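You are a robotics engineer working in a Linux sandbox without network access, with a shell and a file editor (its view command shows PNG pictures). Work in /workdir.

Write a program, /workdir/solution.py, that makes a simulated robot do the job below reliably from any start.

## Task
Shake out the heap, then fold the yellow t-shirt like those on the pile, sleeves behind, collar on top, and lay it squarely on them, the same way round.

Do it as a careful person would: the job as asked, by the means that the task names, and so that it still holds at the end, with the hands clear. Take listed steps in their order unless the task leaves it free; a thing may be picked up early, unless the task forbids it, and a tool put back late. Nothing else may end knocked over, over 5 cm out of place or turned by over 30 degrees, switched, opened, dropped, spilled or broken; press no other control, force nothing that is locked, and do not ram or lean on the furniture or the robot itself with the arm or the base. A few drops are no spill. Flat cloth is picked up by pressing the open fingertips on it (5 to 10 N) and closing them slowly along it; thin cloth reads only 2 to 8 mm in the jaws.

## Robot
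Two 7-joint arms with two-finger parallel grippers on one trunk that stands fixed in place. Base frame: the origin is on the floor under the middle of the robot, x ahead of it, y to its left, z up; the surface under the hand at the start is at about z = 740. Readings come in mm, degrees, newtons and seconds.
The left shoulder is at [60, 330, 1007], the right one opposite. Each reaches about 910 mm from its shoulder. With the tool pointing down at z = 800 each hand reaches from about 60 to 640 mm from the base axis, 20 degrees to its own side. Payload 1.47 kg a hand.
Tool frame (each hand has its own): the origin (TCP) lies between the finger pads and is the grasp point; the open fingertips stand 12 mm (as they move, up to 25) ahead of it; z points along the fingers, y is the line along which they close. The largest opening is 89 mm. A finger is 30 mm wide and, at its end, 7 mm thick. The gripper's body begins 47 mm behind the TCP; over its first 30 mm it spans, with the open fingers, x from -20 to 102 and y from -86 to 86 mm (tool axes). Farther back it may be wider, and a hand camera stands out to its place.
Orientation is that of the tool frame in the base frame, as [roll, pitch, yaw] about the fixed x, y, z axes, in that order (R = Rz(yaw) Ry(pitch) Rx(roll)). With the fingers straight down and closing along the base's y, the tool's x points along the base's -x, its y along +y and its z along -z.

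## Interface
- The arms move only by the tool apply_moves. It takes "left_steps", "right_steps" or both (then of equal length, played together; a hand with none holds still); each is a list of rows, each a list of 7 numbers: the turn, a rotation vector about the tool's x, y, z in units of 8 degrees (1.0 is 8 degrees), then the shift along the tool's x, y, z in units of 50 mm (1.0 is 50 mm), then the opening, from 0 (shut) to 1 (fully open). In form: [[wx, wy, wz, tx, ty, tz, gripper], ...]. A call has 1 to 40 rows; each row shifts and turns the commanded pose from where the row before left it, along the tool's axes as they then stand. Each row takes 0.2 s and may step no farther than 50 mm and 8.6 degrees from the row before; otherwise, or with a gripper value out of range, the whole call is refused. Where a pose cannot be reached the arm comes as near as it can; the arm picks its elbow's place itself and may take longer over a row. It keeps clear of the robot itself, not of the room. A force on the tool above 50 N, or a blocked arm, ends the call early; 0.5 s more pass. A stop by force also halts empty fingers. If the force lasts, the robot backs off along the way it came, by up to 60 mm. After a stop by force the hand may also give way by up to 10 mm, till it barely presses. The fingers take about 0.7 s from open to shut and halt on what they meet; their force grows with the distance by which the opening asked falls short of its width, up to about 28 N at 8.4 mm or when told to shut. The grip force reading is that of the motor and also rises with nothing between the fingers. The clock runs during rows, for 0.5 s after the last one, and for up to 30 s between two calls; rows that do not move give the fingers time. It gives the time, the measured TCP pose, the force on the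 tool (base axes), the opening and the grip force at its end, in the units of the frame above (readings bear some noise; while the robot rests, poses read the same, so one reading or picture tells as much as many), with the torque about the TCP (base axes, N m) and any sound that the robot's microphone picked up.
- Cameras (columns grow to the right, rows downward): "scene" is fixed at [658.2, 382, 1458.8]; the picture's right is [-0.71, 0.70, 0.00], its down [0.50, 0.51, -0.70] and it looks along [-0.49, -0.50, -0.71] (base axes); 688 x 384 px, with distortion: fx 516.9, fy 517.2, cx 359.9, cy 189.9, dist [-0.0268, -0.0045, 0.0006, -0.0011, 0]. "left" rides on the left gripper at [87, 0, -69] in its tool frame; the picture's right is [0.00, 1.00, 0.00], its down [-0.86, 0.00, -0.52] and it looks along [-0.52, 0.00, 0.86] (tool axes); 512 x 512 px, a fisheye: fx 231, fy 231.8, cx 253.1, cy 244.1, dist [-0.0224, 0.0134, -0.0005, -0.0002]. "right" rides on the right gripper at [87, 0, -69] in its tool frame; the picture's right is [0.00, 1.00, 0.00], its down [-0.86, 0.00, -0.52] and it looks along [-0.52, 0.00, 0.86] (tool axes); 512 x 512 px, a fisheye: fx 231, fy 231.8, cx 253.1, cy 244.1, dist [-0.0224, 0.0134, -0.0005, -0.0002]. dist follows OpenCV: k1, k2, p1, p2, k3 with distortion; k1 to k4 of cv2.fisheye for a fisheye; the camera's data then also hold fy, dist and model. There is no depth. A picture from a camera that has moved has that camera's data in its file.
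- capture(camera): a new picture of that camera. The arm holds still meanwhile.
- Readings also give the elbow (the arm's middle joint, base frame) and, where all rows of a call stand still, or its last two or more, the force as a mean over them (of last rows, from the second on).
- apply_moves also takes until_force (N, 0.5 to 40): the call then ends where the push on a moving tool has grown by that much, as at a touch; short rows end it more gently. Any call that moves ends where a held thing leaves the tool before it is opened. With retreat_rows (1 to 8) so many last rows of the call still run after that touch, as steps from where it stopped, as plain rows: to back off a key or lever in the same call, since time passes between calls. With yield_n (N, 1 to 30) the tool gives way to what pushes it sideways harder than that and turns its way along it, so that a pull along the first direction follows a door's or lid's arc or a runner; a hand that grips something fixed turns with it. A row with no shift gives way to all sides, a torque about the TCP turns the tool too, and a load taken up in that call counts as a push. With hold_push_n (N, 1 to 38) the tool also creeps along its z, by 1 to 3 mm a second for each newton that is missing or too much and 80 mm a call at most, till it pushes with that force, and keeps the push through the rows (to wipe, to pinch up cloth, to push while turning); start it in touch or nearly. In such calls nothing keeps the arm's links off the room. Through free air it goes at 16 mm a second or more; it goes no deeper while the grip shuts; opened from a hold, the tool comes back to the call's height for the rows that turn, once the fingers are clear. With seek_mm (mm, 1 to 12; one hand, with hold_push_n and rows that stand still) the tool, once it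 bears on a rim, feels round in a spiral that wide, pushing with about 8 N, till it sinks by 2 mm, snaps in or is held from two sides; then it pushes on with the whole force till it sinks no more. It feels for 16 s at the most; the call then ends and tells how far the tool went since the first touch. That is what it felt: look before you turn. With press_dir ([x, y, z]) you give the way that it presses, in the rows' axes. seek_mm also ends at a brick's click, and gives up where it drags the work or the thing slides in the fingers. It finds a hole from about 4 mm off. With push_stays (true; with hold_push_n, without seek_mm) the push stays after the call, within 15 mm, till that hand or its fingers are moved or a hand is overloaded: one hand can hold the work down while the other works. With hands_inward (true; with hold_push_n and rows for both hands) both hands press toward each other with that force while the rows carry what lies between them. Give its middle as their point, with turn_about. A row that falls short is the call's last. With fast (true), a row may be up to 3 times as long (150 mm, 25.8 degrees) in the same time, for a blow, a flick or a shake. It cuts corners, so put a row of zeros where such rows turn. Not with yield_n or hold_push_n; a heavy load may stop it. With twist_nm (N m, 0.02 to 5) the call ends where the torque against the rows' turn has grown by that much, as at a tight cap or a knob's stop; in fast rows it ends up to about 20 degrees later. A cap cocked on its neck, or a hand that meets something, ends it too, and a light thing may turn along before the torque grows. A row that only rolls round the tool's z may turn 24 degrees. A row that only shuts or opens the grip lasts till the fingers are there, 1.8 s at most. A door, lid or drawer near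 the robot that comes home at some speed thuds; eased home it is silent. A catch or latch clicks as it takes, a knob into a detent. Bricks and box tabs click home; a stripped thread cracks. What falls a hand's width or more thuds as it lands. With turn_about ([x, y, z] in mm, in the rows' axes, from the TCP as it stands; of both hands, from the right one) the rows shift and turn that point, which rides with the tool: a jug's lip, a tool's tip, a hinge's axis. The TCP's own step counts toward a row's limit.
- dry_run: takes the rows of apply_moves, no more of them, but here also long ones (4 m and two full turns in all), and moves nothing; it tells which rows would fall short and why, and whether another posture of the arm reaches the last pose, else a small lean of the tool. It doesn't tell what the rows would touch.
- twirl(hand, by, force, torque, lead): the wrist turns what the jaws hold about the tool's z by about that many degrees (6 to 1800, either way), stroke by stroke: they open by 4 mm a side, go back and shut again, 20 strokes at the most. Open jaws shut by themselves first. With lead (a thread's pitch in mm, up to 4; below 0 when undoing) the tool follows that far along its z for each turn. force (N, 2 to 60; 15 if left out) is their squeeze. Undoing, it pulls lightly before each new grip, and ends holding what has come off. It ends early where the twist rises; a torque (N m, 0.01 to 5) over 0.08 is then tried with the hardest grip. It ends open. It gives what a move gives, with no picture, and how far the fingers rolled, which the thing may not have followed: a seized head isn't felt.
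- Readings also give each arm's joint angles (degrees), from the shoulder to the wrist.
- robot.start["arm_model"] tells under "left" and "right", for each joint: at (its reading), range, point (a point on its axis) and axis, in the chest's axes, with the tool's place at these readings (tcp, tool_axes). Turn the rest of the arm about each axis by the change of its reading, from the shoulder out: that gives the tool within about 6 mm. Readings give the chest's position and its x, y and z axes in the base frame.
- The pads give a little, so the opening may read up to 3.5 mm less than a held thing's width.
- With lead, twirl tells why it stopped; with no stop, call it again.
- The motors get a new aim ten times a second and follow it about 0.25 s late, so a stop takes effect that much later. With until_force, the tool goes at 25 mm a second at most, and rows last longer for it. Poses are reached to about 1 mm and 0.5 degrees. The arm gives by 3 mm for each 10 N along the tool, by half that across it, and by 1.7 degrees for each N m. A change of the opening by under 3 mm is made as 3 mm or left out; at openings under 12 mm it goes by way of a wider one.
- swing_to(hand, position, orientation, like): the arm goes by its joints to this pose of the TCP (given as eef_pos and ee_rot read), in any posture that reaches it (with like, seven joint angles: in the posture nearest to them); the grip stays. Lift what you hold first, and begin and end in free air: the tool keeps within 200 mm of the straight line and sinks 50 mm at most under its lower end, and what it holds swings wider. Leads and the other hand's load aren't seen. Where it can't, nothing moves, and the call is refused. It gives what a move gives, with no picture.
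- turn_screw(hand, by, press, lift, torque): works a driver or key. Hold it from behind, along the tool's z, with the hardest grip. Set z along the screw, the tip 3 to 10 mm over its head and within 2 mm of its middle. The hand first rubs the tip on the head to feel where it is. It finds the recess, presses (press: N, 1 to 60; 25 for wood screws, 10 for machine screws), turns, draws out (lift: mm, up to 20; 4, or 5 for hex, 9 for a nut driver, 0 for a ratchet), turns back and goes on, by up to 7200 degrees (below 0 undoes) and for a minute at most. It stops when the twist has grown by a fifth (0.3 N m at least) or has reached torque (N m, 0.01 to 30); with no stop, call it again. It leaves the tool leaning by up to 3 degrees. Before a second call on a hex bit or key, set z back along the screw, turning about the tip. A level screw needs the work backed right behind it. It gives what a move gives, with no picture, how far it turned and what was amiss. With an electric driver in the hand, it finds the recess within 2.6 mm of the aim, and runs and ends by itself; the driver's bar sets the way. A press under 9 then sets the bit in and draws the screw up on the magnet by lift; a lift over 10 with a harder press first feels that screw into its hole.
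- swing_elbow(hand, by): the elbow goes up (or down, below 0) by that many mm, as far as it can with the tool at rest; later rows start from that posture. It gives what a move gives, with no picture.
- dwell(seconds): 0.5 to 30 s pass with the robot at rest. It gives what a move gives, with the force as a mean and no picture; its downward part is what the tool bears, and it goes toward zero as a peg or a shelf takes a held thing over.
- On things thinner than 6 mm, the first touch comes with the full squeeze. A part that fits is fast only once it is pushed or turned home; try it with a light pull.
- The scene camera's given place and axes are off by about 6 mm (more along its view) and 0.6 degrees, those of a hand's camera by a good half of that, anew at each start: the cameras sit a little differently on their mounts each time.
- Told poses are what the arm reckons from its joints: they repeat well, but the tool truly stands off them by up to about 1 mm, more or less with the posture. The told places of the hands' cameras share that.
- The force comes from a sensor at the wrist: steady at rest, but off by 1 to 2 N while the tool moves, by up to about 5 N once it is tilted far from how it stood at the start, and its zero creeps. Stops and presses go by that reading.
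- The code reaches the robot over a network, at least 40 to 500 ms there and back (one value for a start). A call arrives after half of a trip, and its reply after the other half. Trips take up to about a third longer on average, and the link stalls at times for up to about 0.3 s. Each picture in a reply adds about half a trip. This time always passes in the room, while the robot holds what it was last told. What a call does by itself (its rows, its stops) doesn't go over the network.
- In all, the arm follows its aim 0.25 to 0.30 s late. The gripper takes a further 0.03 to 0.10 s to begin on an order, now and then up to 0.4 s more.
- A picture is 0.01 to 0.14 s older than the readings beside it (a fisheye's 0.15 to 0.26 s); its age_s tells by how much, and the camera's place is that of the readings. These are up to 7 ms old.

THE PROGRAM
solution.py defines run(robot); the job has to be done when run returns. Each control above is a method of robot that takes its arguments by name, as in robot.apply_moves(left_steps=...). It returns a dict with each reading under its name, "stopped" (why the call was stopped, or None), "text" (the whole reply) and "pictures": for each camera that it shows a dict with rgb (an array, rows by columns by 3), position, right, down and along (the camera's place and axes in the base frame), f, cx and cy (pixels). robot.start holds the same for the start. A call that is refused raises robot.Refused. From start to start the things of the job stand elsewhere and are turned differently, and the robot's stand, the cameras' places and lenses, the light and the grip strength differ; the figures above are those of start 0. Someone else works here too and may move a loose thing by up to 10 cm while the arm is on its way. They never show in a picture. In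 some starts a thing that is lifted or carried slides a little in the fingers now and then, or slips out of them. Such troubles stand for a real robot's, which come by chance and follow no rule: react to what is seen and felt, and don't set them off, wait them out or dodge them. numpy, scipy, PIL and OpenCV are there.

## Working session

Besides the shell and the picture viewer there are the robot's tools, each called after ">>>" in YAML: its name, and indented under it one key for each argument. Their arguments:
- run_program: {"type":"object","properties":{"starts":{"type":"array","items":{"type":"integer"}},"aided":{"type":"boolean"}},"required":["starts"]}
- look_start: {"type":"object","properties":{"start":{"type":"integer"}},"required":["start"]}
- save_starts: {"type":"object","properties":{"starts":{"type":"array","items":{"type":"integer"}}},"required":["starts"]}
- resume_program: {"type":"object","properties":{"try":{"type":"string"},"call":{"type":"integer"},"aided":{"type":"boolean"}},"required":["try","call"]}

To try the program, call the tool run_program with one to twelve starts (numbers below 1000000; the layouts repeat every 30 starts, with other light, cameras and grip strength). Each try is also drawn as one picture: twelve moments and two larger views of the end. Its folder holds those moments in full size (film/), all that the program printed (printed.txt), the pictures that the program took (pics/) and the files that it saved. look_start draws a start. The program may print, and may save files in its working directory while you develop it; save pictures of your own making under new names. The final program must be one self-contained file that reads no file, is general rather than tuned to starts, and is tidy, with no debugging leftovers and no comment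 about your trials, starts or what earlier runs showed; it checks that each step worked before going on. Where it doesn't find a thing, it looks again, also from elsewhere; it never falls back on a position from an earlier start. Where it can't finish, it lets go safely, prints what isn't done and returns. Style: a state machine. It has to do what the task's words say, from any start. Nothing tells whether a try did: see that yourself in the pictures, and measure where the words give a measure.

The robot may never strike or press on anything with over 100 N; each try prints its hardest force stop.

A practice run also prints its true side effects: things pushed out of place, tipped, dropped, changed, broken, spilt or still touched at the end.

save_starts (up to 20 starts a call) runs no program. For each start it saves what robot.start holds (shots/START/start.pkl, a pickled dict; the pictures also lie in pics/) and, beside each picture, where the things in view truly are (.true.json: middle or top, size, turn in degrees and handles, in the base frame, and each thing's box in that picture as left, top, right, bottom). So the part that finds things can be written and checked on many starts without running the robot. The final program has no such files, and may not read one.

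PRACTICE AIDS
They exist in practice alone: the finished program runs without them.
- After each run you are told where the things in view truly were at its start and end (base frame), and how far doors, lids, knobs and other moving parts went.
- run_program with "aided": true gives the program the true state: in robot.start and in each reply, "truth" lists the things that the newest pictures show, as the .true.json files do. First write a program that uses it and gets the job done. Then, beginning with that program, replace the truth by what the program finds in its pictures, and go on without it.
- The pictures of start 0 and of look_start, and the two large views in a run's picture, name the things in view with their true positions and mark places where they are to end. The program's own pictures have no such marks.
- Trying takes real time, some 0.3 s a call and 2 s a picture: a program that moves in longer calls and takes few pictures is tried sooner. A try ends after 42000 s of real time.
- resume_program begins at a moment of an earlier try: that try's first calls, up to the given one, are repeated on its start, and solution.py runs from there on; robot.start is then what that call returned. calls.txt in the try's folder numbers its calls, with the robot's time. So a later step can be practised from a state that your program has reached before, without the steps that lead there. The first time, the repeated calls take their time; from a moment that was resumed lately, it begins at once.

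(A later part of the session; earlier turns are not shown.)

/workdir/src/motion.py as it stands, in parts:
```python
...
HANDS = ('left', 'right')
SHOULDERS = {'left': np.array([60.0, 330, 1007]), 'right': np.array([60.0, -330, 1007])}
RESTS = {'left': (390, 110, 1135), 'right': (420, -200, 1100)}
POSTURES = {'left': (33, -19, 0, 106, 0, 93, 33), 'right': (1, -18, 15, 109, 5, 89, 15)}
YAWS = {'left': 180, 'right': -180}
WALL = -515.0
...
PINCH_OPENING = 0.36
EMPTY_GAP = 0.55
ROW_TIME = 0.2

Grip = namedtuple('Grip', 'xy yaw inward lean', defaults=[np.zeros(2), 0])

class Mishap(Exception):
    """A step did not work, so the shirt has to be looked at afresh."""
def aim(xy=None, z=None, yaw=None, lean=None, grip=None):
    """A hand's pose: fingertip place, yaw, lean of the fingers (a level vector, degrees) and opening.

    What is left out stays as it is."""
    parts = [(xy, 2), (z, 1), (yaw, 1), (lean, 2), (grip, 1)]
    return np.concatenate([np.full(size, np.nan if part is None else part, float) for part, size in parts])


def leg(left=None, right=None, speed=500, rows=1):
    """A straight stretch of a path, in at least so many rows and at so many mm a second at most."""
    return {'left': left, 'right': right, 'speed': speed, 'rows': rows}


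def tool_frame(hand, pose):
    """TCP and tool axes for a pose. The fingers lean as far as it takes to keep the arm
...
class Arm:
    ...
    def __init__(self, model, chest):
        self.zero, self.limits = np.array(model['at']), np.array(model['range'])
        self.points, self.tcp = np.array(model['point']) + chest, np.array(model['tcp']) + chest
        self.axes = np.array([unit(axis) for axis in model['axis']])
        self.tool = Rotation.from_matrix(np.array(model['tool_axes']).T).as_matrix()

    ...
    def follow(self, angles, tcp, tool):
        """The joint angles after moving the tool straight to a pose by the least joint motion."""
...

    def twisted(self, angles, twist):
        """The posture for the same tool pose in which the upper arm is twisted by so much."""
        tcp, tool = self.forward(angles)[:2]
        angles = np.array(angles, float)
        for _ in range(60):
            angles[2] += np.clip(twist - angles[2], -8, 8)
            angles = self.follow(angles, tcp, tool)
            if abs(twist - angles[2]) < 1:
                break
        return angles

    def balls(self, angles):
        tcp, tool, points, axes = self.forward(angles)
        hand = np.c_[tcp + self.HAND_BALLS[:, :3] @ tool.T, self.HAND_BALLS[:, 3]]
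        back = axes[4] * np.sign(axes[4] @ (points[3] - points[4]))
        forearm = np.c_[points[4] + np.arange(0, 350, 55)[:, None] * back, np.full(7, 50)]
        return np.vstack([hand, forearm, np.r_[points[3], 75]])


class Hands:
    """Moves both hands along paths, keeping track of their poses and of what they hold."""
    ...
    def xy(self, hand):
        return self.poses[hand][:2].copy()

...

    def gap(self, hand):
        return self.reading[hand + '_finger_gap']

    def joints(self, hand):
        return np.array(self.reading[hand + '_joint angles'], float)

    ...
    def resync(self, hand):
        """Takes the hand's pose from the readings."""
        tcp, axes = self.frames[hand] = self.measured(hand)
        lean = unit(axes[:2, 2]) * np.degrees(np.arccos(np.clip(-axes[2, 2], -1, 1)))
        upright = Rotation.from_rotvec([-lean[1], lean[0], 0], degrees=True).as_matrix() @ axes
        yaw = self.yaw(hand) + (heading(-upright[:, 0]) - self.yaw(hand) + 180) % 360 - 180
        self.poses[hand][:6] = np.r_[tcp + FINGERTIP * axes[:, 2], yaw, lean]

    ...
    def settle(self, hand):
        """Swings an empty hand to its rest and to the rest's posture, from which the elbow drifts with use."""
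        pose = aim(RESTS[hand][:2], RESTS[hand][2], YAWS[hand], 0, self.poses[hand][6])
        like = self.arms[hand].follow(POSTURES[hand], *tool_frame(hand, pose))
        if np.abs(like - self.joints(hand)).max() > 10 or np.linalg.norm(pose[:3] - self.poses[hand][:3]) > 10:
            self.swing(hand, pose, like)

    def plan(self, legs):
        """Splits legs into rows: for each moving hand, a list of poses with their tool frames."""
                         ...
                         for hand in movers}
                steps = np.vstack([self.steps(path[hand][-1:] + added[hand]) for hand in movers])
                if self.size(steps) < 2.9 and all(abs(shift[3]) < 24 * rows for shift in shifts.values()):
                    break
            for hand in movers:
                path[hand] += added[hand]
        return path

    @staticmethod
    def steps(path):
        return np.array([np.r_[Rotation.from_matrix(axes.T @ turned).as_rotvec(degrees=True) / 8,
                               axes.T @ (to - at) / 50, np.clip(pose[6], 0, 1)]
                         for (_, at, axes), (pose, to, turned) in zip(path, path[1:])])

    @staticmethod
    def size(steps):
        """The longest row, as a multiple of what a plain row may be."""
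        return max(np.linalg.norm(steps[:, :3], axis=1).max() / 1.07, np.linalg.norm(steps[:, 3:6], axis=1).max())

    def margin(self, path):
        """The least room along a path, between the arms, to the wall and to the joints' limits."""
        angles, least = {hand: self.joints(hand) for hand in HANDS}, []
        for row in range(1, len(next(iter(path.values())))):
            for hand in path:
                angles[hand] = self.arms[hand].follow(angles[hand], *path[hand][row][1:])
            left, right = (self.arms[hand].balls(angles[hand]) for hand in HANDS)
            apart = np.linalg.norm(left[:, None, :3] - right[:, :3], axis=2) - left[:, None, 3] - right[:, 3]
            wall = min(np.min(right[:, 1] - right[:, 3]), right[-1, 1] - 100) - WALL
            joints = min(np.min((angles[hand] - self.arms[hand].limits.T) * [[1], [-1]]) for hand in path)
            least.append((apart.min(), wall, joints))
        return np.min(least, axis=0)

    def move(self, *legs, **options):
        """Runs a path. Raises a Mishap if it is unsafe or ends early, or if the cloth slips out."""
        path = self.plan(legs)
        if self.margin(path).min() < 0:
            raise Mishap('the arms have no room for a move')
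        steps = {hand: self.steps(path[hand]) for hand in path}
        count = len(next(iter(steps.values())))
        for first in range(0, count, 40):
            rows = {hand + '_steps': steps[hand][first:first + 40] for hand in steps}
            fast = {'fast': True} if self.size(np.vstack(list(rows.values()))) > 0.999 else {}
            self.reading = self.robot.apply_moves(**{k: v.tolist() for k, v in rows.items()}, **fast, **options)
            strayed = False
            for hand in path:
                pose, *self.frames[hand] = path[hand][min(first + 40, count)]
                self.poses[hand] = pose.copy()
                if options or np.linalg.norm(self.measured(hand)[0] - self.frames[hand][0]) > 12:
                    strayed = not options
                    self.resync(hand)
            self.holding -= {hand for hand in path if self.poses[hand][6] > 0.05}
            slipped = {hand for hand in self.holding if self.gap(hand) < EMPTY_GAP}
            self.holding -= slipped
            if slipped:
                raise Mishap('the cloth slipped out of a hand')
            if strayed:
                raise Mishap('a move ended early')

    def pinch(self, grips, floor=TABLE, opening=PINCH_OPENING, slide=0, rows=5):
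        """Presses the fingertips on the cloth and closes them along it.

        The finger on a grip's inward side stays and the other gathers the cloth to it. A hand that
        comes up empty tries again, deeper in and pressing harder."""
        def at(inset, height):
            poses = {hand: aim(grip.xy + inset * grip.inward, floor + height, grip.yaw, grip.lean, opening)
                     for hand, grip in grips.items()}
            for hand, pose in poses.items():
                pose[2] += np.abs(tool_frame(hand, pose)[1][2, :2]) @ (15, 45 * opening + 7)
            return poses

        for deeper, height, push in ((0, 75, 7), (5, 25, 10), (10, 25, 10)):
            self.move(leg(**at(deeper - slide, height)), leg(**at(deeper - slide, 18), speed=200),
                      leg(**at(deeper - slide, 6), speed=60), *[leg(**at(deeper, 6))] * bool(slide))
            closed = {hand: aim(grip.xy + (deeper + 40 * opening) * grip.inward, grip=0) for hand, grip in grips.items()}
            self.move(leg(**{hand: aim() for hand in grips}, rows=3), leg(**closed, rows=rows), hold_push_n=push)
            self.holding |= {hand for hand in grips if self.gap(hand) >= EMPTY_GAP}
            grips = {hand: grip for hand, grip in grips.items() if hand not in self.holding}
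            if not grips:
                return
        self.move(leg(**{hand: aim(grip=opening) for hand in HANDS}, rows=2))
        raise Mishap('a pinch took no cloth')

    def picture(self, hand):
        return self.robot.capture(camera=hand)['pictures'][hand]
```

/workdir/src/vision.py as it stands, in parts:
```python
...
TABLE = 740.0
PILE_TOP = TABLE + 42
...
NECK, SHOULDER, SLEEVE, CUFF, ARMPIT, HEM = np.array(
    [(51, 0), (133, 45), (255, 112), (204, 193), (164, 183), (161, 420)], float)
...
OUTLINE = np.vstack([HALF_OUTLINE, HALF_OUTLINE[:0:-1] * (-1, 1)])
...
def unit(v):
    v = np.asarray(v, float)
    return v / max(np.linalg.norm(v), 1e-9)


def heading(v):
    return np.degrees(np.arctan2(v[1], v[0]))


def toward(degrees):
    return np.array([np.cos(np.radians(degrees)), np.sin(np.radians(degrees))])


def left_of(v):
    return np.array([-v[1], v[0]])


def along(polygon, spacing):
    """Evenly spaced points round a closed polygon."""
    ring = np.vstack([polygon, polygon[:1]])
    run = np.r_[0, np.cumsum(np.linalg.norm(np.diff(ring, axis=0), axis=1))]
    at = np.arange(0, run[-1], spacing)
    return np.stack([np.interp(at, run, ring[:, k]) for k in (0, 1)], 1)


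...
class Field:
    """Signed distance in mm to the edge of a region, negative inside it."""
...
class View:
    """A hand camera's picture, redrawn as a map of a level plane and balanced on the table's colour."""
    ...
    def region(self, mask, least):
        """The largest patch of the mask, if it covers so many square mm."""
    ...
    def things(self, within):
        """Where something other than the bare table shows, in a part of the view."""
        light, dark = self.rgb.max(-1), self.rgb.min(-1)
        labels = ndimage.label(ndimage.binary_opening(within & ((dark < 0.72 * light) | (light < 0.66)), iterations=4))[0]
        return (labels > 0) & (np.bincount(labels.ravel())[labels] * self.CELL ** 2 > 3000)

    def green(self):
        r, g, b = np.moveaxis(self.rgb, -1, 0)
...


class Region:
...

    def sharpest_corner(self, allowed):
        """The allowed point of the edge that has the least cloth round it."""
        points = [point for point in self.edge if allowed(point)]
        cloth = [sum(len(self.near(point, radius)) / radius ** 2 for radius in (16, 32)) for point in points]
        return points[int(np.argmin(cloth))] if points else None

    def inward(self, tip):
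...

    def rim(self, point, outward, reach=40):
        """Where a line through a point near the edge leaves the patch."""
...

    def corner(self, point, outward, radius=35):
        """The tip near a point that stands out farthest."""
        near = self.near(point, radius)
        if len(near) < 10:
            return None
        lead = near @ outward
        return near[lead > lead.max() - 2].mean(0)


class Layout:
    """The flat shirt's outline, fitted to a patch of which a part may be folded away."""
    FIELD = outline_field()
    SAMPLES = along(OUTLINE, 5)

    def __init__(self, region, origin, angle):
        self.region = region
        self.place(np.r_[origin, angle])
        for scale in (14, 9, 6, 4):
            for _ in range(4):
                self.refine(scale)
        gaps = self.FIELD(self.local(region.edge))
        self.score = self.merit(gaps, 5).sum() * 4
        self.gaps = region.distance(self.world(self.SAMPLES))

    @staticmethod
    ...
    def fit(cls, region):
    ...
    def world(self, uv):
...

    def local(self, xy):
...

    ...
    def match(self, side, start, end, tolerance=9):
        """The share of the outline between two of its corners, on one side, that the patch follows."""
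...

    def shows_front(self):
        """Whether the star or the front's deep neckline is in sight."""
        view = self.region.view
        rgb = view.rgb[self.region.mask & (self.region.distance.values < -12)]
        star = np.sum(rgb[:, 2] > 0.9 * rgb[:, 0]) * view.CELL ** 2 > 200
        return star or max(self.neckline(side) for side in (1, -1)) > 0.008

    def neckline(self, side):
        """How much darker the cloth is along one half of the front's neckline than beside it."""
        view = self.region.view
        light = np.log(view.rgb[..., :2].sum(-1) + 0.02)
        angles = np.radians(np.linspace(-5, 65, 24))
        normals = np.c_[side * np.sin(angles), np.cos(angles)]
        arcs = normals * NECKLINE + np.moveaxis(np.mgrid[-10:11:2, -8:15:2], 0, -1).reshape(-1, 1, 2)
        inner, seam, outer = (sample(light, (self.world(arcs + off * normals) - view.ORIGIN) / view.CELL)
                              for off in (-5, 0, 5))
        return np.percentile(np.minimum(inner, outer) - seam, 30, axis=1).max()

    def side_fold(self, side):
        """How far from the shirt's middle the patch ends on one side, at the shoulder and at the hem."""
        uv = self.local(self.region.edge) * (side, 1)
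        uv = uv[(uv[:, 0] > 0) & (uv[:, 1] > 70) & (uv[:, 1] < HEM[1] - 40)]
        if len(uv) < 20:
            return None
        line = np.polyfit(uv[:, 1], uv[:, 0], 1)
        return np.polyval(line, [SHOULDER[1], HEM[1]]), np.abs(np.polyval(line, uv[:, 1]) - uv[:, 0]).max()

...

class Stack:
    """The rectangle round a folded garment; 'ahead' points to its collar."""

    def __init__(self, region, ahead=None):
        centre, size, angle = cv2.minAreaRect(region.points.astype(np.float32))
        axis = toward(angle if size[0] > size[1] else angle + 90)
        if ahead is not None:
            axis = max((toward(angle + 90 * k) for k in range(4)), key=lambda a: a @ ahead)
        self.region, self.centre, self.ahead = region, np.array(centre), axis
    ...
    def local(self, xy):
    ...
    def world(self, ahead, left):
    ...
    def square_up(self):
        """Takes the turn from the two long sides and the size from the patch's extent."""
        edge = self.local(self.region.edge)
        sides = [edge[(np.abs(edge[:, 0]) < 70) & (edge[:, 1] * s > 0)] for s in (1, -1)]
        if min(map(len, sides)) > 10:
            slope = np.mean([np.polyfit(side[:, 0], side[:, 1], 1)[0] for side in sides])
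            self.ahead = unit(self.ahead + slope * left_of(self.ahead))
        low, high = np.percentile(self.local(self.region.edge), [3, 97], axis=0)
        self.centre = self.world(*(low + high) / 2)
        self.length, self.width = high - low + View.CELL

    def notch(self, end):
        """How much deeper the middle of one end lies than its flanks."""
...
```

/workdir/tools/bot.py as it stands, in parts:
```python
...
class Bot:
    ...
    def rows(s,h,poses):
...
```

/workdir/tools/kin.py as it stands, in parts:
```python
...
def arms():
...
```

View /workdir/tmp/a.png

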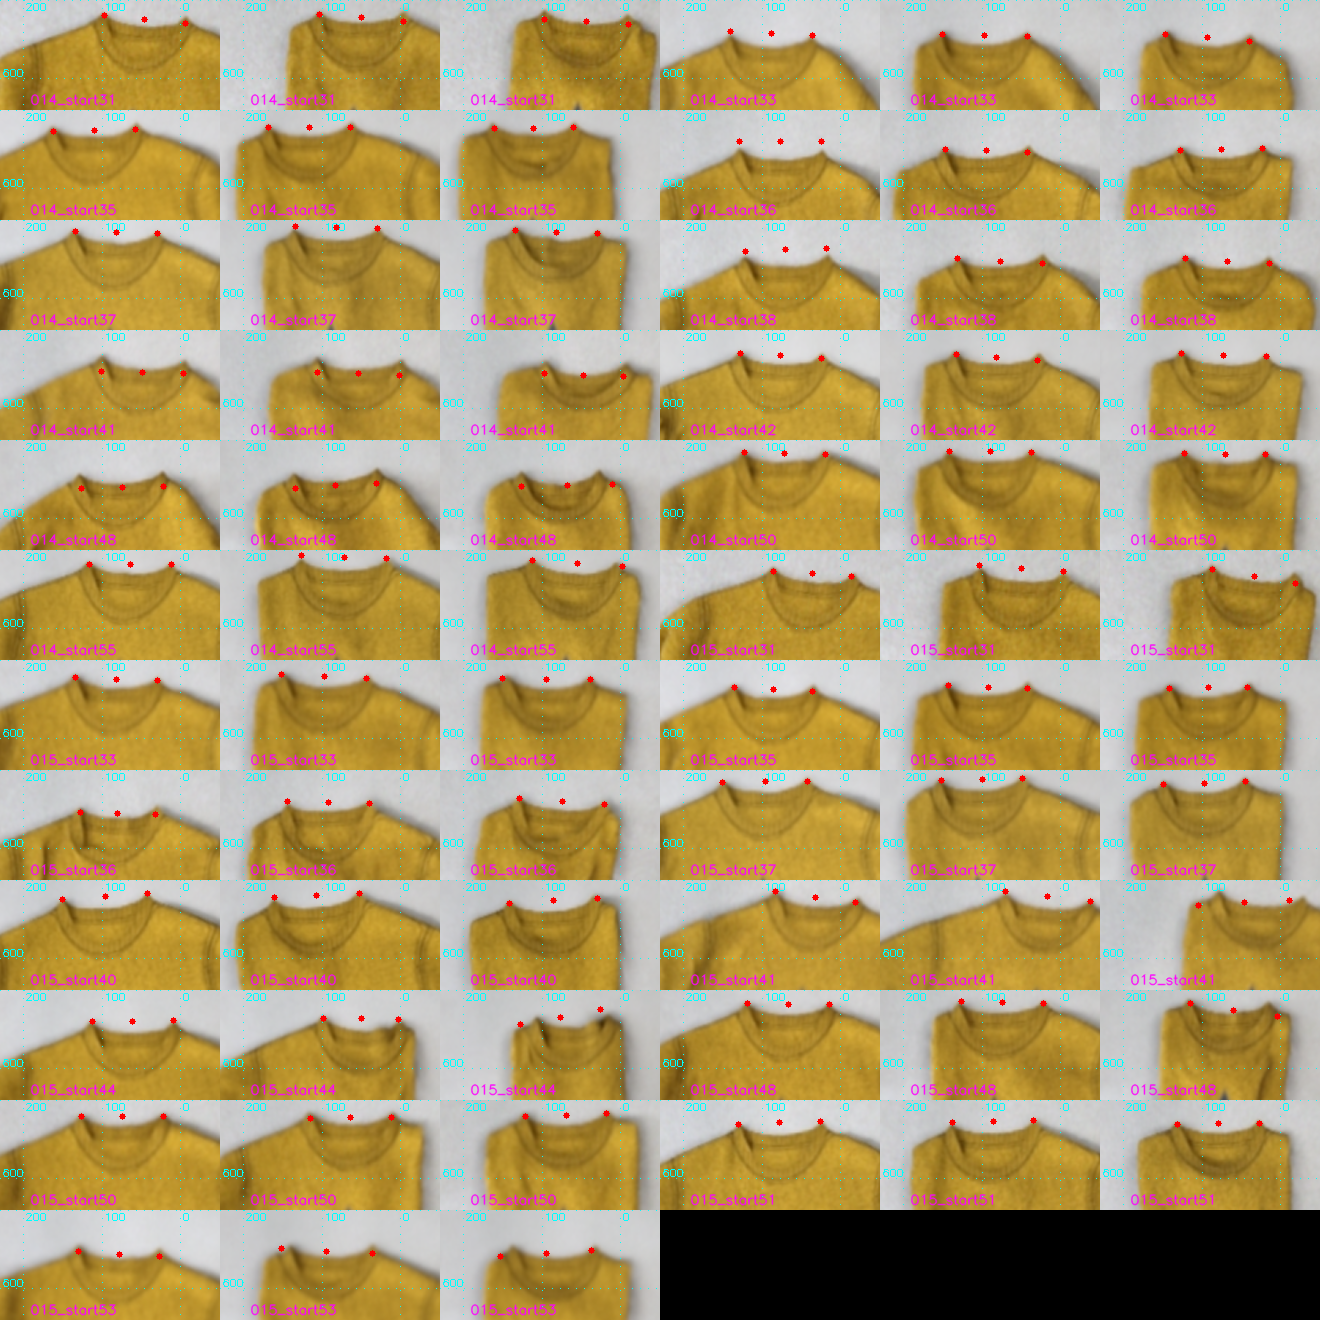

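```bash
cd /workdir; mkdir -p old/src_b016; cp src/*.py old/src_b016/
python - <<'E'
import re
p='/workdir/src/vision.py'; s=open(p).read()
# Region: straight edge fit, star
s=s.replace('''        lead = near @ outward
        return near[lead > lead.max() - 2].mean(0)
''','''        lead = near @ outward
        return near[lead > lead.max() - 2].mean(0)

    def straight_edge(self, start, end, outward):
        """The ends of the straight line that the edge follows near a stretch, or None if it isn't straight there."""
        stretch = np.linspace(start, end, 15)
        offsets = np.array([(self.rim(point, outward) - point) @ outward for point in stretch])
        line = np.polyval(np.polyfit(np.arange(15), offsets, 1), np.arange(15))
        if np.abs(offsets - line).max() > 15 or np.abs(line).max() > 30:
            return None
        return (stretch + line[:, None] * outward)[[0, -1]]

    def shows_print(self):
        """Whether the dark print on the shirt's chest is in sight."""
        rgb = self.view.rgb[self.distance.values < -12]
        return np.sum(rgb[:, 2] > 0.9 * rgb[:, 0]) * View.CELL ** 2 > 200
''')
a=s.index('    def shows_front(self):'); b=s.index('    def neckline(self, side):')
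s=s[:a]+'''    def collar(self):
        """The point midway between the two peaks beside the neck."""
        across, shifts = np.arange(-100, 101, 2.0), np.arange(-24, 25)
        top = [self.local(self.region.rim(self.world((u, 20)), -self.down, 70))[1] for u in across]
        top = ndimage.gaussian_filter1d(top, 1.5)
        peaks = sum(weight * np.interp(shifts + side * NECK[0] + beside, across, top)
                    for side in (1, -1) for beside, weight in ((-22, 1), (0, -2), (22, 1)))
        shift = shifts[peaks.argmax()]
        return self.world((shift, np.interp([shift - NECK[0], shift + NECK[0]], across, top).mean()))

    def shows_front(self):
        """Whether the print or the front's deep neckline is in sight."""
        return self.region.shows_print() or max(self.neckline(side) for side in (1, -1)) > 0.008

'''+s[b:]
a=s.index('    def side_fold(self, side):'); b=s.index('class Stack:')
s=s[:a]+'''    def sleeve_tips(self):
        """The tips of both sleeves, if one sleeve lies open enough to tell where they are."""
        if self.score < 400 or all(min(self.match(side, SHOULDER, SLEEVE), self.match(side, SLEEVE, CUFF)) <= 0.6
                                   for side in (1, -1)):
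            return None
        tips = [self.region.sharpest_corner(self.world(SLEEVE * (side, 1)), 75) for side in (1, -1)]
        return None if any(tip is None for tip in tips) else tips


'''+s[b:]
s=s.replace('''    def sharpest_corner(self, allowed):
        """The allowed point of the edge that has the least cloth round it."""
        points = [point for point in self.edge if allowed(point)]
        cloth = [sum(len(self.near(point, radius)) / radius ** 2 for radius in (16, 32)) for point in points]
        return points[int(np.argmin(cloth))] if points else None
''','''    def sharpest_corner(self, place, reach):
        """The point of the edge near a place that has the least cloth round it."""
        points = self.edge[np.linalg.norm(self.edge - place, axis=1) < reach]
        cloth = [sum(len(self.near(point, radius)) / radius ** 2 for radius in (16, 32)) for point in points]
        return points[int(np.argmin(cloth))] if cloth else None

    def farthest(self, direction):
        return self.edge[np.argmax(self.edge @ direction)]

    def ends(self):
        """The two points that lie farthest apart."""
        apart = np.linalg.norm(self.edge[:, None] - self.edge, axis=2)
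        return self.edge[list(np.unravel_index(apart.argmax(), apart.shape))]
''')
s=s.replace("        self.gaps = region.distance(self.world(self.SAMPLES))\n","").replace("    SAMPLES = along(OUTLINE, 5)\n","")
s=s.replace('''        self.length, self.width = high - low + View.CELL
''','''        self.length, self.width = high - low + View.CELL
        self.fill = self.region.area / (self.length * self.width)
''')
s=s.replace('''def along(polygon, spacing):''','''def wrapped(degrees):
    return (degrees + 180) % 360 - 180


def along(polygon, spacing):''')
open(p,'w').write(s)

p='/workdir/src/motion.py'; s=open(p).read()
s=s.replace("yaw = self.yaw(hand) + (heading(-upright[:, 0]) - self.yaw(hand) + 180) % 360 - 180","yaw = self.yaw(hand) + wrapped(heading(-upright[:, 0]) - self.yaw(hand))")
s=s.replace("        self.zero, self.limits = np.array(model['at']), np.array(model['range'])\n","        self.zero = np.array(model['at'])\n")
a=s.index('    def twisted(self'); b=s.index('    def balls(self')
s=s[:a]+s[b:]
a=s.index('    def margin(self, path):'); b=s.index('        steps = {hand: self.steps(path[hand]) for hand in path}')
s=s[:a]+'''    def room(self, path):
        """The room between the arms and to the wall, now and after each row of a path."""
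        angles, room = {hand: self.joints(hand) for hand in HANDS}, []
        for row in range(len(next(iter(path.values())))):
            for hand in path:
                angles[hand] = self.arms[hand].follow(angles[hand], *path[hand][row][1:])
            left, right = (self.arms[hand].balls(angles[hand]) for hand in HANDS)
            apart = np.linalg.norm(left[:, None, :3] - right[:, :3], axis=2) - left[:, None, 3] - right[:, 3]
            room.append((apart.min(), min(np.min(right[:, 1] - right[:, 3]), right[-1, 1] - 100) - WALL))
        return np.array(room)

    def is_safe(self, path):
        """Whether a path leaves enough room, or at least as much as there is now."""
        room = self.room(path)
        return bool(np.all(room >= np.minimum(room[0] - 2, LEAST_ROOM)))

    def move(self, *legs, **options):
        """Runs a path. Raises a Mishap if it is unsafe or ends early, or if the cloth slips out."""
        path = self.plan(legs)
        if not self.is_safe(path):
            raise Mishap('the arms have no room for a move')
'''+s[b:]
s=s.replace("ROW_TIME = 0.2\n","ROW_TIME = 0.2\nLEAST_ROOM = (-8, 0)\n")
a=s.index('    def pinch(self'); b=s.index('    def picture(self')
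s=s[:a]+'''    @staticmethod
    def over(grips, height, inset=0, opening=PINCH_OPENING):
        """Poses in which the lowest corner of each hand's fingertips is at a height, over its grip."""
        poses = {hand: aim(grip.xy + inset * grip.inward, height, grip.yaw, grip.lean, opening)
                 for hand, grip in grips.items()}
        for hand, pose in poses.items():
            pose[2] += np.abs(tool_frame(hand, pose)[1][2, :2]) @ (15, 45 * opening + 7)
            pose[2] -= np.interp(opening, (0.4, 1), (0, 10))
        return poses

    def pinch(self, grips, floor=TABLE, opening=PINCH_OPENING, slide=0, pressing=3, closing=5):
        """Presses the fingertips on the cloth and closes them along it, each for so many rows.

        The finger on a grip's inward side stays and the other gathers the cloth to it. A hand that
        comes up empty tries again, deeper in and pressing harder."""
        for deeper, height, push in ((0, 75, 7), (5, 25, 10), (10, 25, 10)):
            stages = [(height, slide, 500), (18, slide, 200), (6, slide, 60)] + [(6, 0, 500)] * bool(slide)
            self.move(*[leg(**self.over(grips, floor + lift, deeper - short, opening), speed=speed)
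                        for lift, short, speed in stages])
            closed = {hand: aim(grip.xy + (deeper + 40 * opening) * grip.inward, grip=0) for hand, grip in grips.items()}
            self.move(leg(**{hand: aim() for hand in grips}, rows=pressing), leg(**closed, rows=closing), hold_push_n=push)
            self.holding |= {hand for hand in grips if self.gap(hand) >= EMPTY_GAP}
            grips = {hand: grip for hand, grip in grips.items() if hand not in self.holding}
            if not grips:
                return
        self.move(leg(**{hand: aim(grip=opening) for hand in HANDS}, rows=2))
        raise Mishap('a pinch took no cloth')

'''+s[b:]
s=s.replace('''    def gap(self, hand):''','''    def span(self):
        return np.linalg.norm(self.xy('left') - self.xy('right'))

    def gap(self, hand):''')
open(p,'w').write(s)
E
cat > src/job.py <<'E'
import numpy as np
from vision import *
from motion import *

MOST_MISHAPS = 10
LAST_ATTEMPT = 520      # s on the robot's clock after which no step is begun afresh
LAST_REFOLD = 380       # s after which a shirt that lies badly on the pile is left there
HEM_X = 233.0           # where the hem is laid, ahead of the robot
TAUT = 3                # mm by which the hands part to hold an edge straight
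CREASE_OFFSETS = (-3, 5)  # first crease beyond half the pile's width, at the shoulder and at the hem
STRIP_EXTRAS = (-5, 5)  # second crease from the first, beyond the pile's width
FOLD_EXTRA = 16         # the half fold from the collar, beyond the pile's length
STACK_OPENING = 0.8
STACK_INSET = 18
STACK_SLACK = 30
SLACK_EARLY = 1
SLACK_LATE = 0.3
STACK_GOAL = 16
STACK_TOE = 0


def yaw_for(hand, closing, preferred):
    """The yaw nearest the preferred one that the wrist can reach, at which the fingers close along a line."""
    yaw = preferred + (heading(closing) - preferred) % 180 - 90
    return yaw - np.sign(yaw) * 180 * (abs(yaw) > 280) + YAWS[hand] * (yaw * YAWS[hand] < 0)


def in_reach(hand, point):
    return 175 < np.linalg.norm(point - SHOULDERS[hand][:2]) < 730 and point[0] > 195


def paired(points, leftward=90):
    """Shares two points out among the hands."""
    return dict(zip(HANDS, sorted(points, key=lambda point: -point @ toward(leftward))))


def abreast(centre, z, ahead, span, toe=0):
    """Poses for both hands side by side, their fingers closing along a line.

    The right one leans away from the wall and the left one away from the right one's camera."""
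    leftward = left_of(ahead)
    spots = {hand: centre + side * span / 2 * leftward for hand, side in zip(HANDS, (1, -1))}
    right = max(0, (WALL + 85 - spots['right'][1]) / 4.5)
    left = max(toe, (175 - span + 1.9 * right) / 2.55)
    return {hand: aim(spots[hand], z, yaw + heading(ahead), -lean * leftward)
            for hand, yaw, lean in zip(HANDS, (270, -90), (left, right))}


class Job:
    """The state machine. Each state is a method that returns the next state, or None at the end."""

    def __init__(self, robot):
        self.hands = Hands(robot)
        self.shirt = self.layout = self.pile = self.clearance = None
        self.things = np.zeros(View.SHAPE, bool)
        self.done = []
        self.mishaps = self.mishaps_in_a_row = self.lays = 0
        self.held_by_sleeves = False

    def run(self):
        state = self.start
        while state:
            try:
                following = state()
                self.done.append(state)
                if state not in (self.survey, self.recover):
                    self.mishaps_in_a_row = 0
            except (Mishap, self.hands.robot.Refused) as mishap:
                print(f'{state.__name__}: {mishap}')
                self.mishaps += 1
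                self.mishaps_in_a_row += 1
                following = self.recover if self.mishaps_in_a_row < 6 else self.give_up
            state = following

    # Looking

    def withdraw(self):
        """Takes the empty hands up and back to their rests."""
        hands = self.hands
        up = {hand: aim(hands.xy(hand) + 0.12 * (RESTS[hand][:2] - hands.xy(hand)), max(hands.height(hand), TABLE + 130))
              for hand in HANDS}
        rising = [leg(**up, speed=300)] if min(map(hands.height, HANDS)) < TABLE + 129 else []
        home = leg(rest('left'), rest('right'), speed=600)
        if abs(hands.joints('right')[2]) < 60 and np.all(hands.room(hands.plan([*rising, home])) > (5, 15)):
            hands.move(*rising, home)
        else:
            hands.move(*rising, leg(left=aim(hands.xy('left') + (0, 100), 1100), right=aim()))
        for hand in ('right', 'left'):
            hands.settle(hand)

    def picture_over(self, y):
        """The right hand's picture from above a line ahead of the robot.

        Things that are measured this way share the camera's error, so that it cancels between them."""
        self.hands.move(leg(rest('left', max(RESTS['left'][1], y + 290)), rest('right', y), speed=600))
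        return self.hands.picture('right')

    def look(self):
        """Finds the shirt, and notes where other things stand."""
        self.withdraw()
        for hand in HANDS:
            view = View(self.hands.picture(hand))
            self.shirt = view.shirt()
            if self.shirt:
                open_to_view = view.seen & (self.shirt.distance.values > 14)
                self.things = np.where(open_to_view, view.things(open_to_view), self.things)
                self.clearance = Field(self.things, view.ORIGIN, view.CELL)
                return self.shirt
        raise Mishap('the shirt is not in sight')

    def find_pile(self):
        """Measures the pile, from above where it was last seen or else from other places."""
        for y in [*([self.pile.centre[1]] if self.pile else []), RESTS['right'][1], -380, 0]:
            top = View(self.picture_over(y), PILE_TOP - 12).green()
            pile = top and Stack(top)
            if pile and 190 < pile.length < 250 and 155 < pile.width < 210 and pile.fill > 0.85:
                self.pile = pile
                return
        raise Mishap('the top of the pile is not in sight')

    def lane(self):
        """The line, ahead of the robot, along which the shirt is laid."""
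        pile_edge = max(self.pile.world(end * 115, 110)[1] for end in (1, -1))
        return np.clip(pile_edge + 235, 75, 100)

    def on_pile(self, points):
        return np.all(np.abs(self.pile.local(points)) < (self.pile.length / 2 + 15, self.pile.width / 2 + 15), axis=-1)

    # Handling

    def grips(self, choices):
        """The first set of grips that is within reach and leaves the outer fingers clear of other things."""
        hands = self.hands
        for grips in choices:
            fingers = [grip.xy - (45 * PINCH_OPENING + 7) * grip.inward + side * left_of(grip.inward)
                       for grip in grips.values() for side in (-15, 0, 15)]
            if (self.clearance(fingers).min() > 8 and all(in_reach(hand, grip.xy) for hand, grip in grips.items())
                    and hands.is_safe(hands.plan([leg(**hands.over(grips, TABLE + lift)) for lift in (75, 0)]))):
                return grips
        raise Mishap('there is no room for the fingers')

    def let_go(self, away=(0, 0), opening=0.22):
        """Opens the fingers a little and slides them off the cloth."""
        hands = self.hands
        hands.move(leg(aim(grip=opening), aim(grip=opening)),
                   leg(**{hand: aim(hands.xy(hand) + away, hands.height(hand) + 14) for hand in HANDS}, speed=70))

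    def shake(self, depth):
        """Legs that shake what the hands hold, twice."""
        hands = self.hands
        return 2 * [leg(**{hand: aim(z=hands.height(hand) - down) for hand in hands.holding}, speed=720)
                    for down in (depth, depth, 0, 0)]

    def stretch(self, longest):
        """Parts the hands till the cloth between them is taut. Gives the span for a slight pull."""
        hands = self.hands
        more = max(longest - hands.span(), 10) / 2 * unit(hands.xy('left') - hands.xy('right'))
        hands.move(leg(aim(hands.xy('left') + more), aim(hands.xy('right') - more), 25), until_force=2.5)
        return hands.span() - 10

    def far_corners(self):
        """The sleeves' tips if they can be told. Else, after a shake that didn't open the shirt, the corner that
        hung lowest and the held one that is farther from it. Else the two points that lie farthest apart."""
        again = self.done[-2] == self.shake_out
        tips = None if again and self.held_by_sleeves else self.layout.sleeve_tips()
        self.held_by_sleeves = tips is not None
        if tips:
            return tips
        if not again:
            return self.shirt.ends()
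        lowest = self.shirt.farthest((1, 0))
        held = [self.shirt.farthest((-0.5, side)) for side in (1, -1)]
        return lowest, max(held, key=lambda point: np.linalg.norm(point - lowest))

    def hang_by_hem(self, direction):
        """Takes both corners of the hem. Gives a function for legs that hold it taut, along the given direction."""
        hands, shirt, hem = self.hands, self.shirt, self.layout.hem()
        down = left_of(unit(hem[0] - hem[1]))
        corners = paired(hem, 90 - 60 * down[1])
        turn = wrapped(direction - heading(corners['left'] - corners['right']))
        hands.pinch(self.grips({hand: Grip(shirt.rim(corner + inset * unit(np.mean(hem, axis=0) - corner), down) - 15 * down,
                                           yaw_for(hand, down, 0.9 * YAWS[hand] - turn / 2), -down)
                                for hand, corner in corners.items()} for inset in range(17, 70, 4)))
        between = hands.xy('left') - hands.xy('right')
        middle, span = hands.xy('right') + between / 2, hands.span() + TAUT
        yaws = {hand: hands.yaw(hand) for hand in HANDS}

        def held(xy, lift, speed, share=1):
            half = span / 2 * toward(heading(between) + share * turn)
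            return leg(**{hand: aim(xy + sign * half, TABLE + lift, yaws[hand] + share * turn, 0)
                          for hand, sign in zip(HANDS, (1, -1))}, speed=speed)

        top = np.array([440.0, 100.0])
        hands.move(held(middle - 40 * down, 130, 250, 0),
                   *[held(middle + share * (top - middle), 300 + 190 * share, 350, share) for share in (0.25, 0.5, 0.75, 1)])
        return held

    def tuck(self, crease, outward):
        """Lifts one side by its crease and lays it down again with the sleeve and the side trailing underneath.

        The crease is given by a point at the shoulder and one at the hem. Gives these as they then lie."""
        hands, shirt = self.hands, self.shirt
        down = unit(crease[1] - crease[0])
        spots = shirt.rim(crease[0], -down) + 21 * down, shirt.rim(crease[1], down) - 19 * down
        far, near = HANDS if outward[1] > 0 else HANDS[::-1]
        hands.pinch({hand: Grip(spot, yaw_for(hand, outward, YAWS[hand]), -outward) for hand, spot in zip((far, near), spots)})
        starts = {far: hands.xy(far) - TAUT / 2 * down, near: hands.xy(near) + TAUT / 2 * down}
        highest = {far: 170, near: 120}

        def held(back, lift, speed, lean=35, rows=1):
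            shares = {hand: min(highest[hand] / lift, 1) for hand in HANDS}
            return leg(**{hand: aim(starts[hand] - back * shares[hand] * outward, TABLE + lift * shares[hand],
                                    lean=-lean * outward) for hand in HANDS}, speed=speed, rows=rows)

        hands.move(held(25, 75, 200, lean=0), held(145, 170, 200), held(145, 170, 200, rows=2), held(105, 139, 140),
                   held(51, 60, 140), held(-14, 10, 110))
        self.let_go(22 * outward)
        edge = self.look().straight_edge(spots[0] + 15 * down, spots[1] - 15 * down, outward)
        if edge is None:
            raise Mishap('a side does not lie folded behind')
        return edge + np.outer((-36, 34), down)

    def carry(self, middle, ahead, span, length):
        """Draws the hanging strip onto the pile, its ends first.

        While it hangs the hands come closer, which makes up for its sides springing open."""
        hands, pile = self.hands, self.pile
        turn = wrapped(heading(pile.ahead) - heading(ahead))
        hang, goal = length + 6 - 42 * STACK_OPENING, pile.world(STACK_GOAL - pile.length / 2, 0)

        def held(centre, z, speed, share=1, slack=1):
            return leg(**abreast(centre, z, toward(heading(ahead) + share * turn), span + TAUT - slack * STACK_SLACK,
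                                 slack * STACK_TOE), speed=speed)

        above = goal + (hang + 35) * pile.ahead
        hands.move(held(middle, TABLE + 70, 150, 0, SLACK_EARLY), held(middle, TABLE + hang + 20, 180, 0, SLACK_EARLY),
                   *[held(middle + share * (above - middle), PILE_TOP + hang + 25, 220, share, max(share, SLACK_EARLY))
                     for share in (0.25, 0.5, 0.75, 1)])
        self.snapshot()
        hands.move(held(above - 15 * pile.ahead, PILE_TOP + hang - 5, 110),
                   held(above - 75 * pile.ahead, PILE_TOP + hang - 55, 140),
                   held(goal + 65 * pile.ahead, PILE_TOP + 65, 140, slack=SLACK_LATE), held(goal, PILE_TOP + 12, 90, slack=0))
        self.let_go(-12 * pile.ahead, 0.3)

    def snapshot(self):
        pass

    def fault(self):
        """What is wrong with how the shirt lies on the pile, if anything."""
        pile = self.pile
        shirt = View(self.picture_over(pile.centre[1]), PILE_TOP + 12).shirt()
        if not shirt or not self.on_pile(shirt.centre):
            return 'the shirt is not on the pile'
        edge = pile.local(shirt.edge)
        beyond = np.array([edge.max(0), -edge.min(0)]) - (pile.length / 2, pile.width / 2)
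        if not shirt.shows_print():
            return 'the front of the shirt is not on top'
        if beyond.max() > 28 or beyond.min() < -28:
            return 'the edges of the shirt are off those of the pile'
        return None

    # States

    def start(self):
        for hand in ('right', 'left'):
            self.hands.settle(hand)
        self.find_pile()
        return self.survey

    def survey(self):
        """Looks at the shirt and picks the step that suits how it lies."""
        if self.mishaps > MOST_MISHAPS or self.hands.reading['clock'] > LAST_ATTEMPT:
            return self.give_up
        layout = self.layout = Layout.fit(self.look())
        if self.mishaps_in_a_row > 1 or np.mean(self.on_pile(self.shirt.points)) > 0.1:
            return self.fetch
        if self.shake_out not in self.done or not layout.hem():
            return self.shake_out
        if layout.down[0] > -0.9:
            return self.spread
        if not layout.shows_front():
            return self.turn_round
        return self.fold_sides if self.lays >= 2 else self.spread

    def shake_out(self):
        """Takes the shirt by two far corners, shakes it between them and draws it onto the table."""
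        hands, shirt, middle = self.hands, self.shirt, self.lane()
        corners, self.lays = self.far_corners(), 0

        def choices():
            for depth in range(13, 80, 3):
                for leftward in (90, 60, 120):
                    tips = paired(corners, leftward)
                    turn = wrapped(90 - heading(tips['left'] - tips['right']))
                    yield {hand: Grip(tip + depth * shirt.inward(tip), yaw_for(hand, shirt.inward(tip), YAWS[hand] - turn),
                                      shirt.inward(tip)) for hand, tip in tips.items()}

        def held(x, z, span, speed):
            return leg(aim((x, middle + span / 2), z, 180, 0), aim((x, middle - span / 2), z, -180, 0), speed)

        hands.pinch(self.grips(choices()), slide=12)
        hands.move(leg(aim(z=885), aim(z=885), 300), held(480, 1135, hands.span(), 350))
        self.stretch(330)
        hands.move(*self.shake(70))
        span = self.stretch(490)
        hands.move(held(480, 1135, span, 100), *self.shake(85), held(600, 1075, span, 250), held(580, 1015, span, 200),
                   held(335, 812, span, 225), held(280, 800, span - 70, 200) if span > 400 else held(255, 755, span, 200))
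        self.let_go()
        return self.survey

    def spread(self):
        """Hangs the shirt from its hem, shakes it and draws it onto the table with the collar away from the robot."""
        held = self.hang_by_hem(90)
        self.lays += 1
        end, hang = np.array([HEM_X + 30, self.lane()]), HEM[1] - 22
        self.hands.move(*self.shake(70), held(end + (hang + 50, 0), hang + 40, 250), held(end + (hang + 25, 0), hang, 130),
                        held(end + (70, 0), 65, 210), held(end, 12, 120))
        self.let_go((-30, 0))
        return self.survey

    def turn_round(self):
        """Lays the shirt down crosswise. Spread from there, by the other hands, it comes to lie with its front up."""
        held = self.hang_by_hem(0)
        end = self.lane() - 130
        self.hands.move(held((420, end + 185), 430, 250), held((415, end + 175), 230, 250), held((410, end + 55), 70, 210),
                        held((410, end), 14, 140))
        self.let_go((0, -25))
        return self.survey

    def fold_sides(self):
        """Folds both sides and their sleeves behind, so that a strip as wide as the pile is left."""
        collar, hem = self.layout.collar(), np.mean(self.layout.hem(), axis=0)
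        leftward = left_of(unit(collar - hem))
        middle = np.array([collar + 20 * unit(hem - collar), hem])
        crease = self.tuck(middle + np.outer(self.pile.width / 2 + np.array(CREASE_OFFSETS), leftward), leftward)
        self.tuck(crease - np.outer(self.pile.width + np.array(STRIP_EXTRAS), leftward), -leftward)
        return self.stack

    def stack(self):
        """Lifts the strip by its middle, so that it folds in half, and lays it on the pile with the collar on top."""
        self.find_pile()
        shirt = View(self.picture_over(self.shirt.centre[1]), TABLE + 6).shirt()
        strip = shirt and Stack(shirt, -self.layout.down)
        if not strip or strip.length < 385 or abs(strip.width - self.pile.width) > 35 or strip.fill < 0.8:
            raise Mishap('the shirt does not lie as an even strip')
        length, leftward = self.pile.length + FOLD_EXTRA, left_of(strip.ahead)
        fold = strip.local(shirt.edge)[:, 0].max() - length
        edges = [shirt.rim(strip.world(fold, side * strip.width / 2), side * leftward) for side in (1, -1)]
        middle, span = np.mean(edges, axis=0), np.linalg.norm(edges[0] - edges[1]) - 2 * STACK_INSET
        drift = 13 * strip.ahead
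        self.hands.pinch({hand: Grip(pose[:2] - drift / 2, pose[3], drift / (40 * STACK_OPENING), pose[4:6])
                          for hand, pose in abreast(middle, TABLE, strip.ahead, span).items()},
                         TABLE + 4, STACK_OPENING, closing=10)
        self.carry(middle + drift / 2, strip.ahead, span, length)
        return self.inspect

    def inspect(self):
        """Ends the job if the shirt lies well on the pile, and begins it anew if not."""
        self.withdraw()
        fault = self.fault()
        if fault and self.hands.reading['clock'] < LAST_REFOLD:
            print(f'inspect: {fault}')
            return self.survey
        print(f'Not done: {fault}.' if fault else 'The shirt lies folded on the pile.')
        return None

    def fetch(self):
        """Takes the shirt with one hand, from wherever it lies."""
        shirt = self.shirt
        if np.mean(self.on_pile(shirt.points)) > 0.1:
            shirt = View(self.picture_over(self.pile.centre[1]), PILE_TOP + 12).shirt() or shirt
        spots = shirt.points[::7]
        spots = spots[np.argsort(-np.minimum(-shirt.distance(spots), self.clearance(spots) - 20))[:60]]
        for spot in spots:
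            hand = 'left' if spot[1] > 0 else 'right'
            if in_reach(hand, spot):
                other = HANDS[1 - HANDS.index(hand)]
                self.hands.move(leg(**{other: rest(other, ASIDE[other])}))
                self.hands.pinch({hand: Grip(spot, YAWS[hand])}, PILE_TOP, 0.5, pressing=16)
                return self.draw_out
        raise Mishap('the shirt is out of reach')

    def draw_out(self):
        """Lifts the shirt by the one hand that holds it and draws it out on the free table."""
        hands, lane = self.hands, self.lane()
        hand, = hands.holding
        other = HANDS[1 - HANDS.index(hand)]
        hands.move(leg(**{hand: aim(z=max(hands.height(hand), TABLE + 330)), other: rest(other, ASIDE[other])}, speed=300),
                   leg(**{hand: aim((520, lane), TABLE + 510, YAWS[hand], 0)}, speed=300))
        hands.move(*self.shake(70), *[leg(**{hand: aim((x, lane), TABLE + lift)}, speed=250)
                                      for x, lift in ((620, 500), (620, 400), (330, 110), (270, 25))])
        self.let_go()
        self.lays = 0
        return self.survey

    def recover(self):
        """Gives up all grips but one, and parts the hands."""
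        hands = self.hands
        for hand in HANDS:
            hands.resync(hand)
        keeper = min(hands.holding, key=lambda hand: abs(hands.xy(hand)[1] - 85), default=None)
        hands.move(leg(**{hand: aim() if hand == keeper else aim(grip=PINCH_OPENING) for hand in HANDS}, rows=2),
                   leg(**{hand: aim(z=max(hands.height(hand), TABLE + 130)) for hand in HANDS}, speed=200),
                   leg(left=aim(hands.xy('left') + (0, np.clip(300 - hands.xy('left')[1], 0, 130))), speed=300))
        if keeper:
            return self.draw_out
        return self.survey if self.pile else self.start

    def give_up(self):
        """Lets go, gets the hands clear as far as they can move, and tells what is left to do."""
        hands = self.hands
        down = [leg(**{hand: aim(z=PILE_TOP + 60) for hand in hands.holding}, speed=150)]
        for step in (lambda: hands.holding and hands.move(*down), self.let_go, self.withdraw):
            with suppress(Mishap, hands.robot.Refused):
                step()
        print('Not done: the shirt does not lie folded on the pile.')


def run(robot):
    Job(robot).run()
E
sed -i 's/^import numpy as np\nfrom vision/X/' src/job.py; sed -i '1i from contextlib import suppress' src/job.py
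python - <<'E'
p='/workdir/src/motion.py'; s=open(p).read()
s=s.replace('''def leg(left=None''','''def rest(hand, y=None):
    """A hand's pose for looking down on the table, or the like pose farther to one side."""
    x, resting, z = RESTS[hand]
    return aim((x, resting if y is None else y), z, YAWS[hand], 0, PINCH_OPENING)


def leg(left=None''')
s=s.replace("        pose = aim(RESTS[hand][:2], RESTS[hand][2], YAWS[hand], 0, self.poses[hand][6])\n","        pose = np.r_[rest(hand)[:6], self.poses[hand][6]]\n")
s=s.replace("POSTURES =","ASIDE = {'left': 390, 'right': -300}\nPOSTURES =")
open(p,'w').write(s)
E
```

```text
(no output)
```

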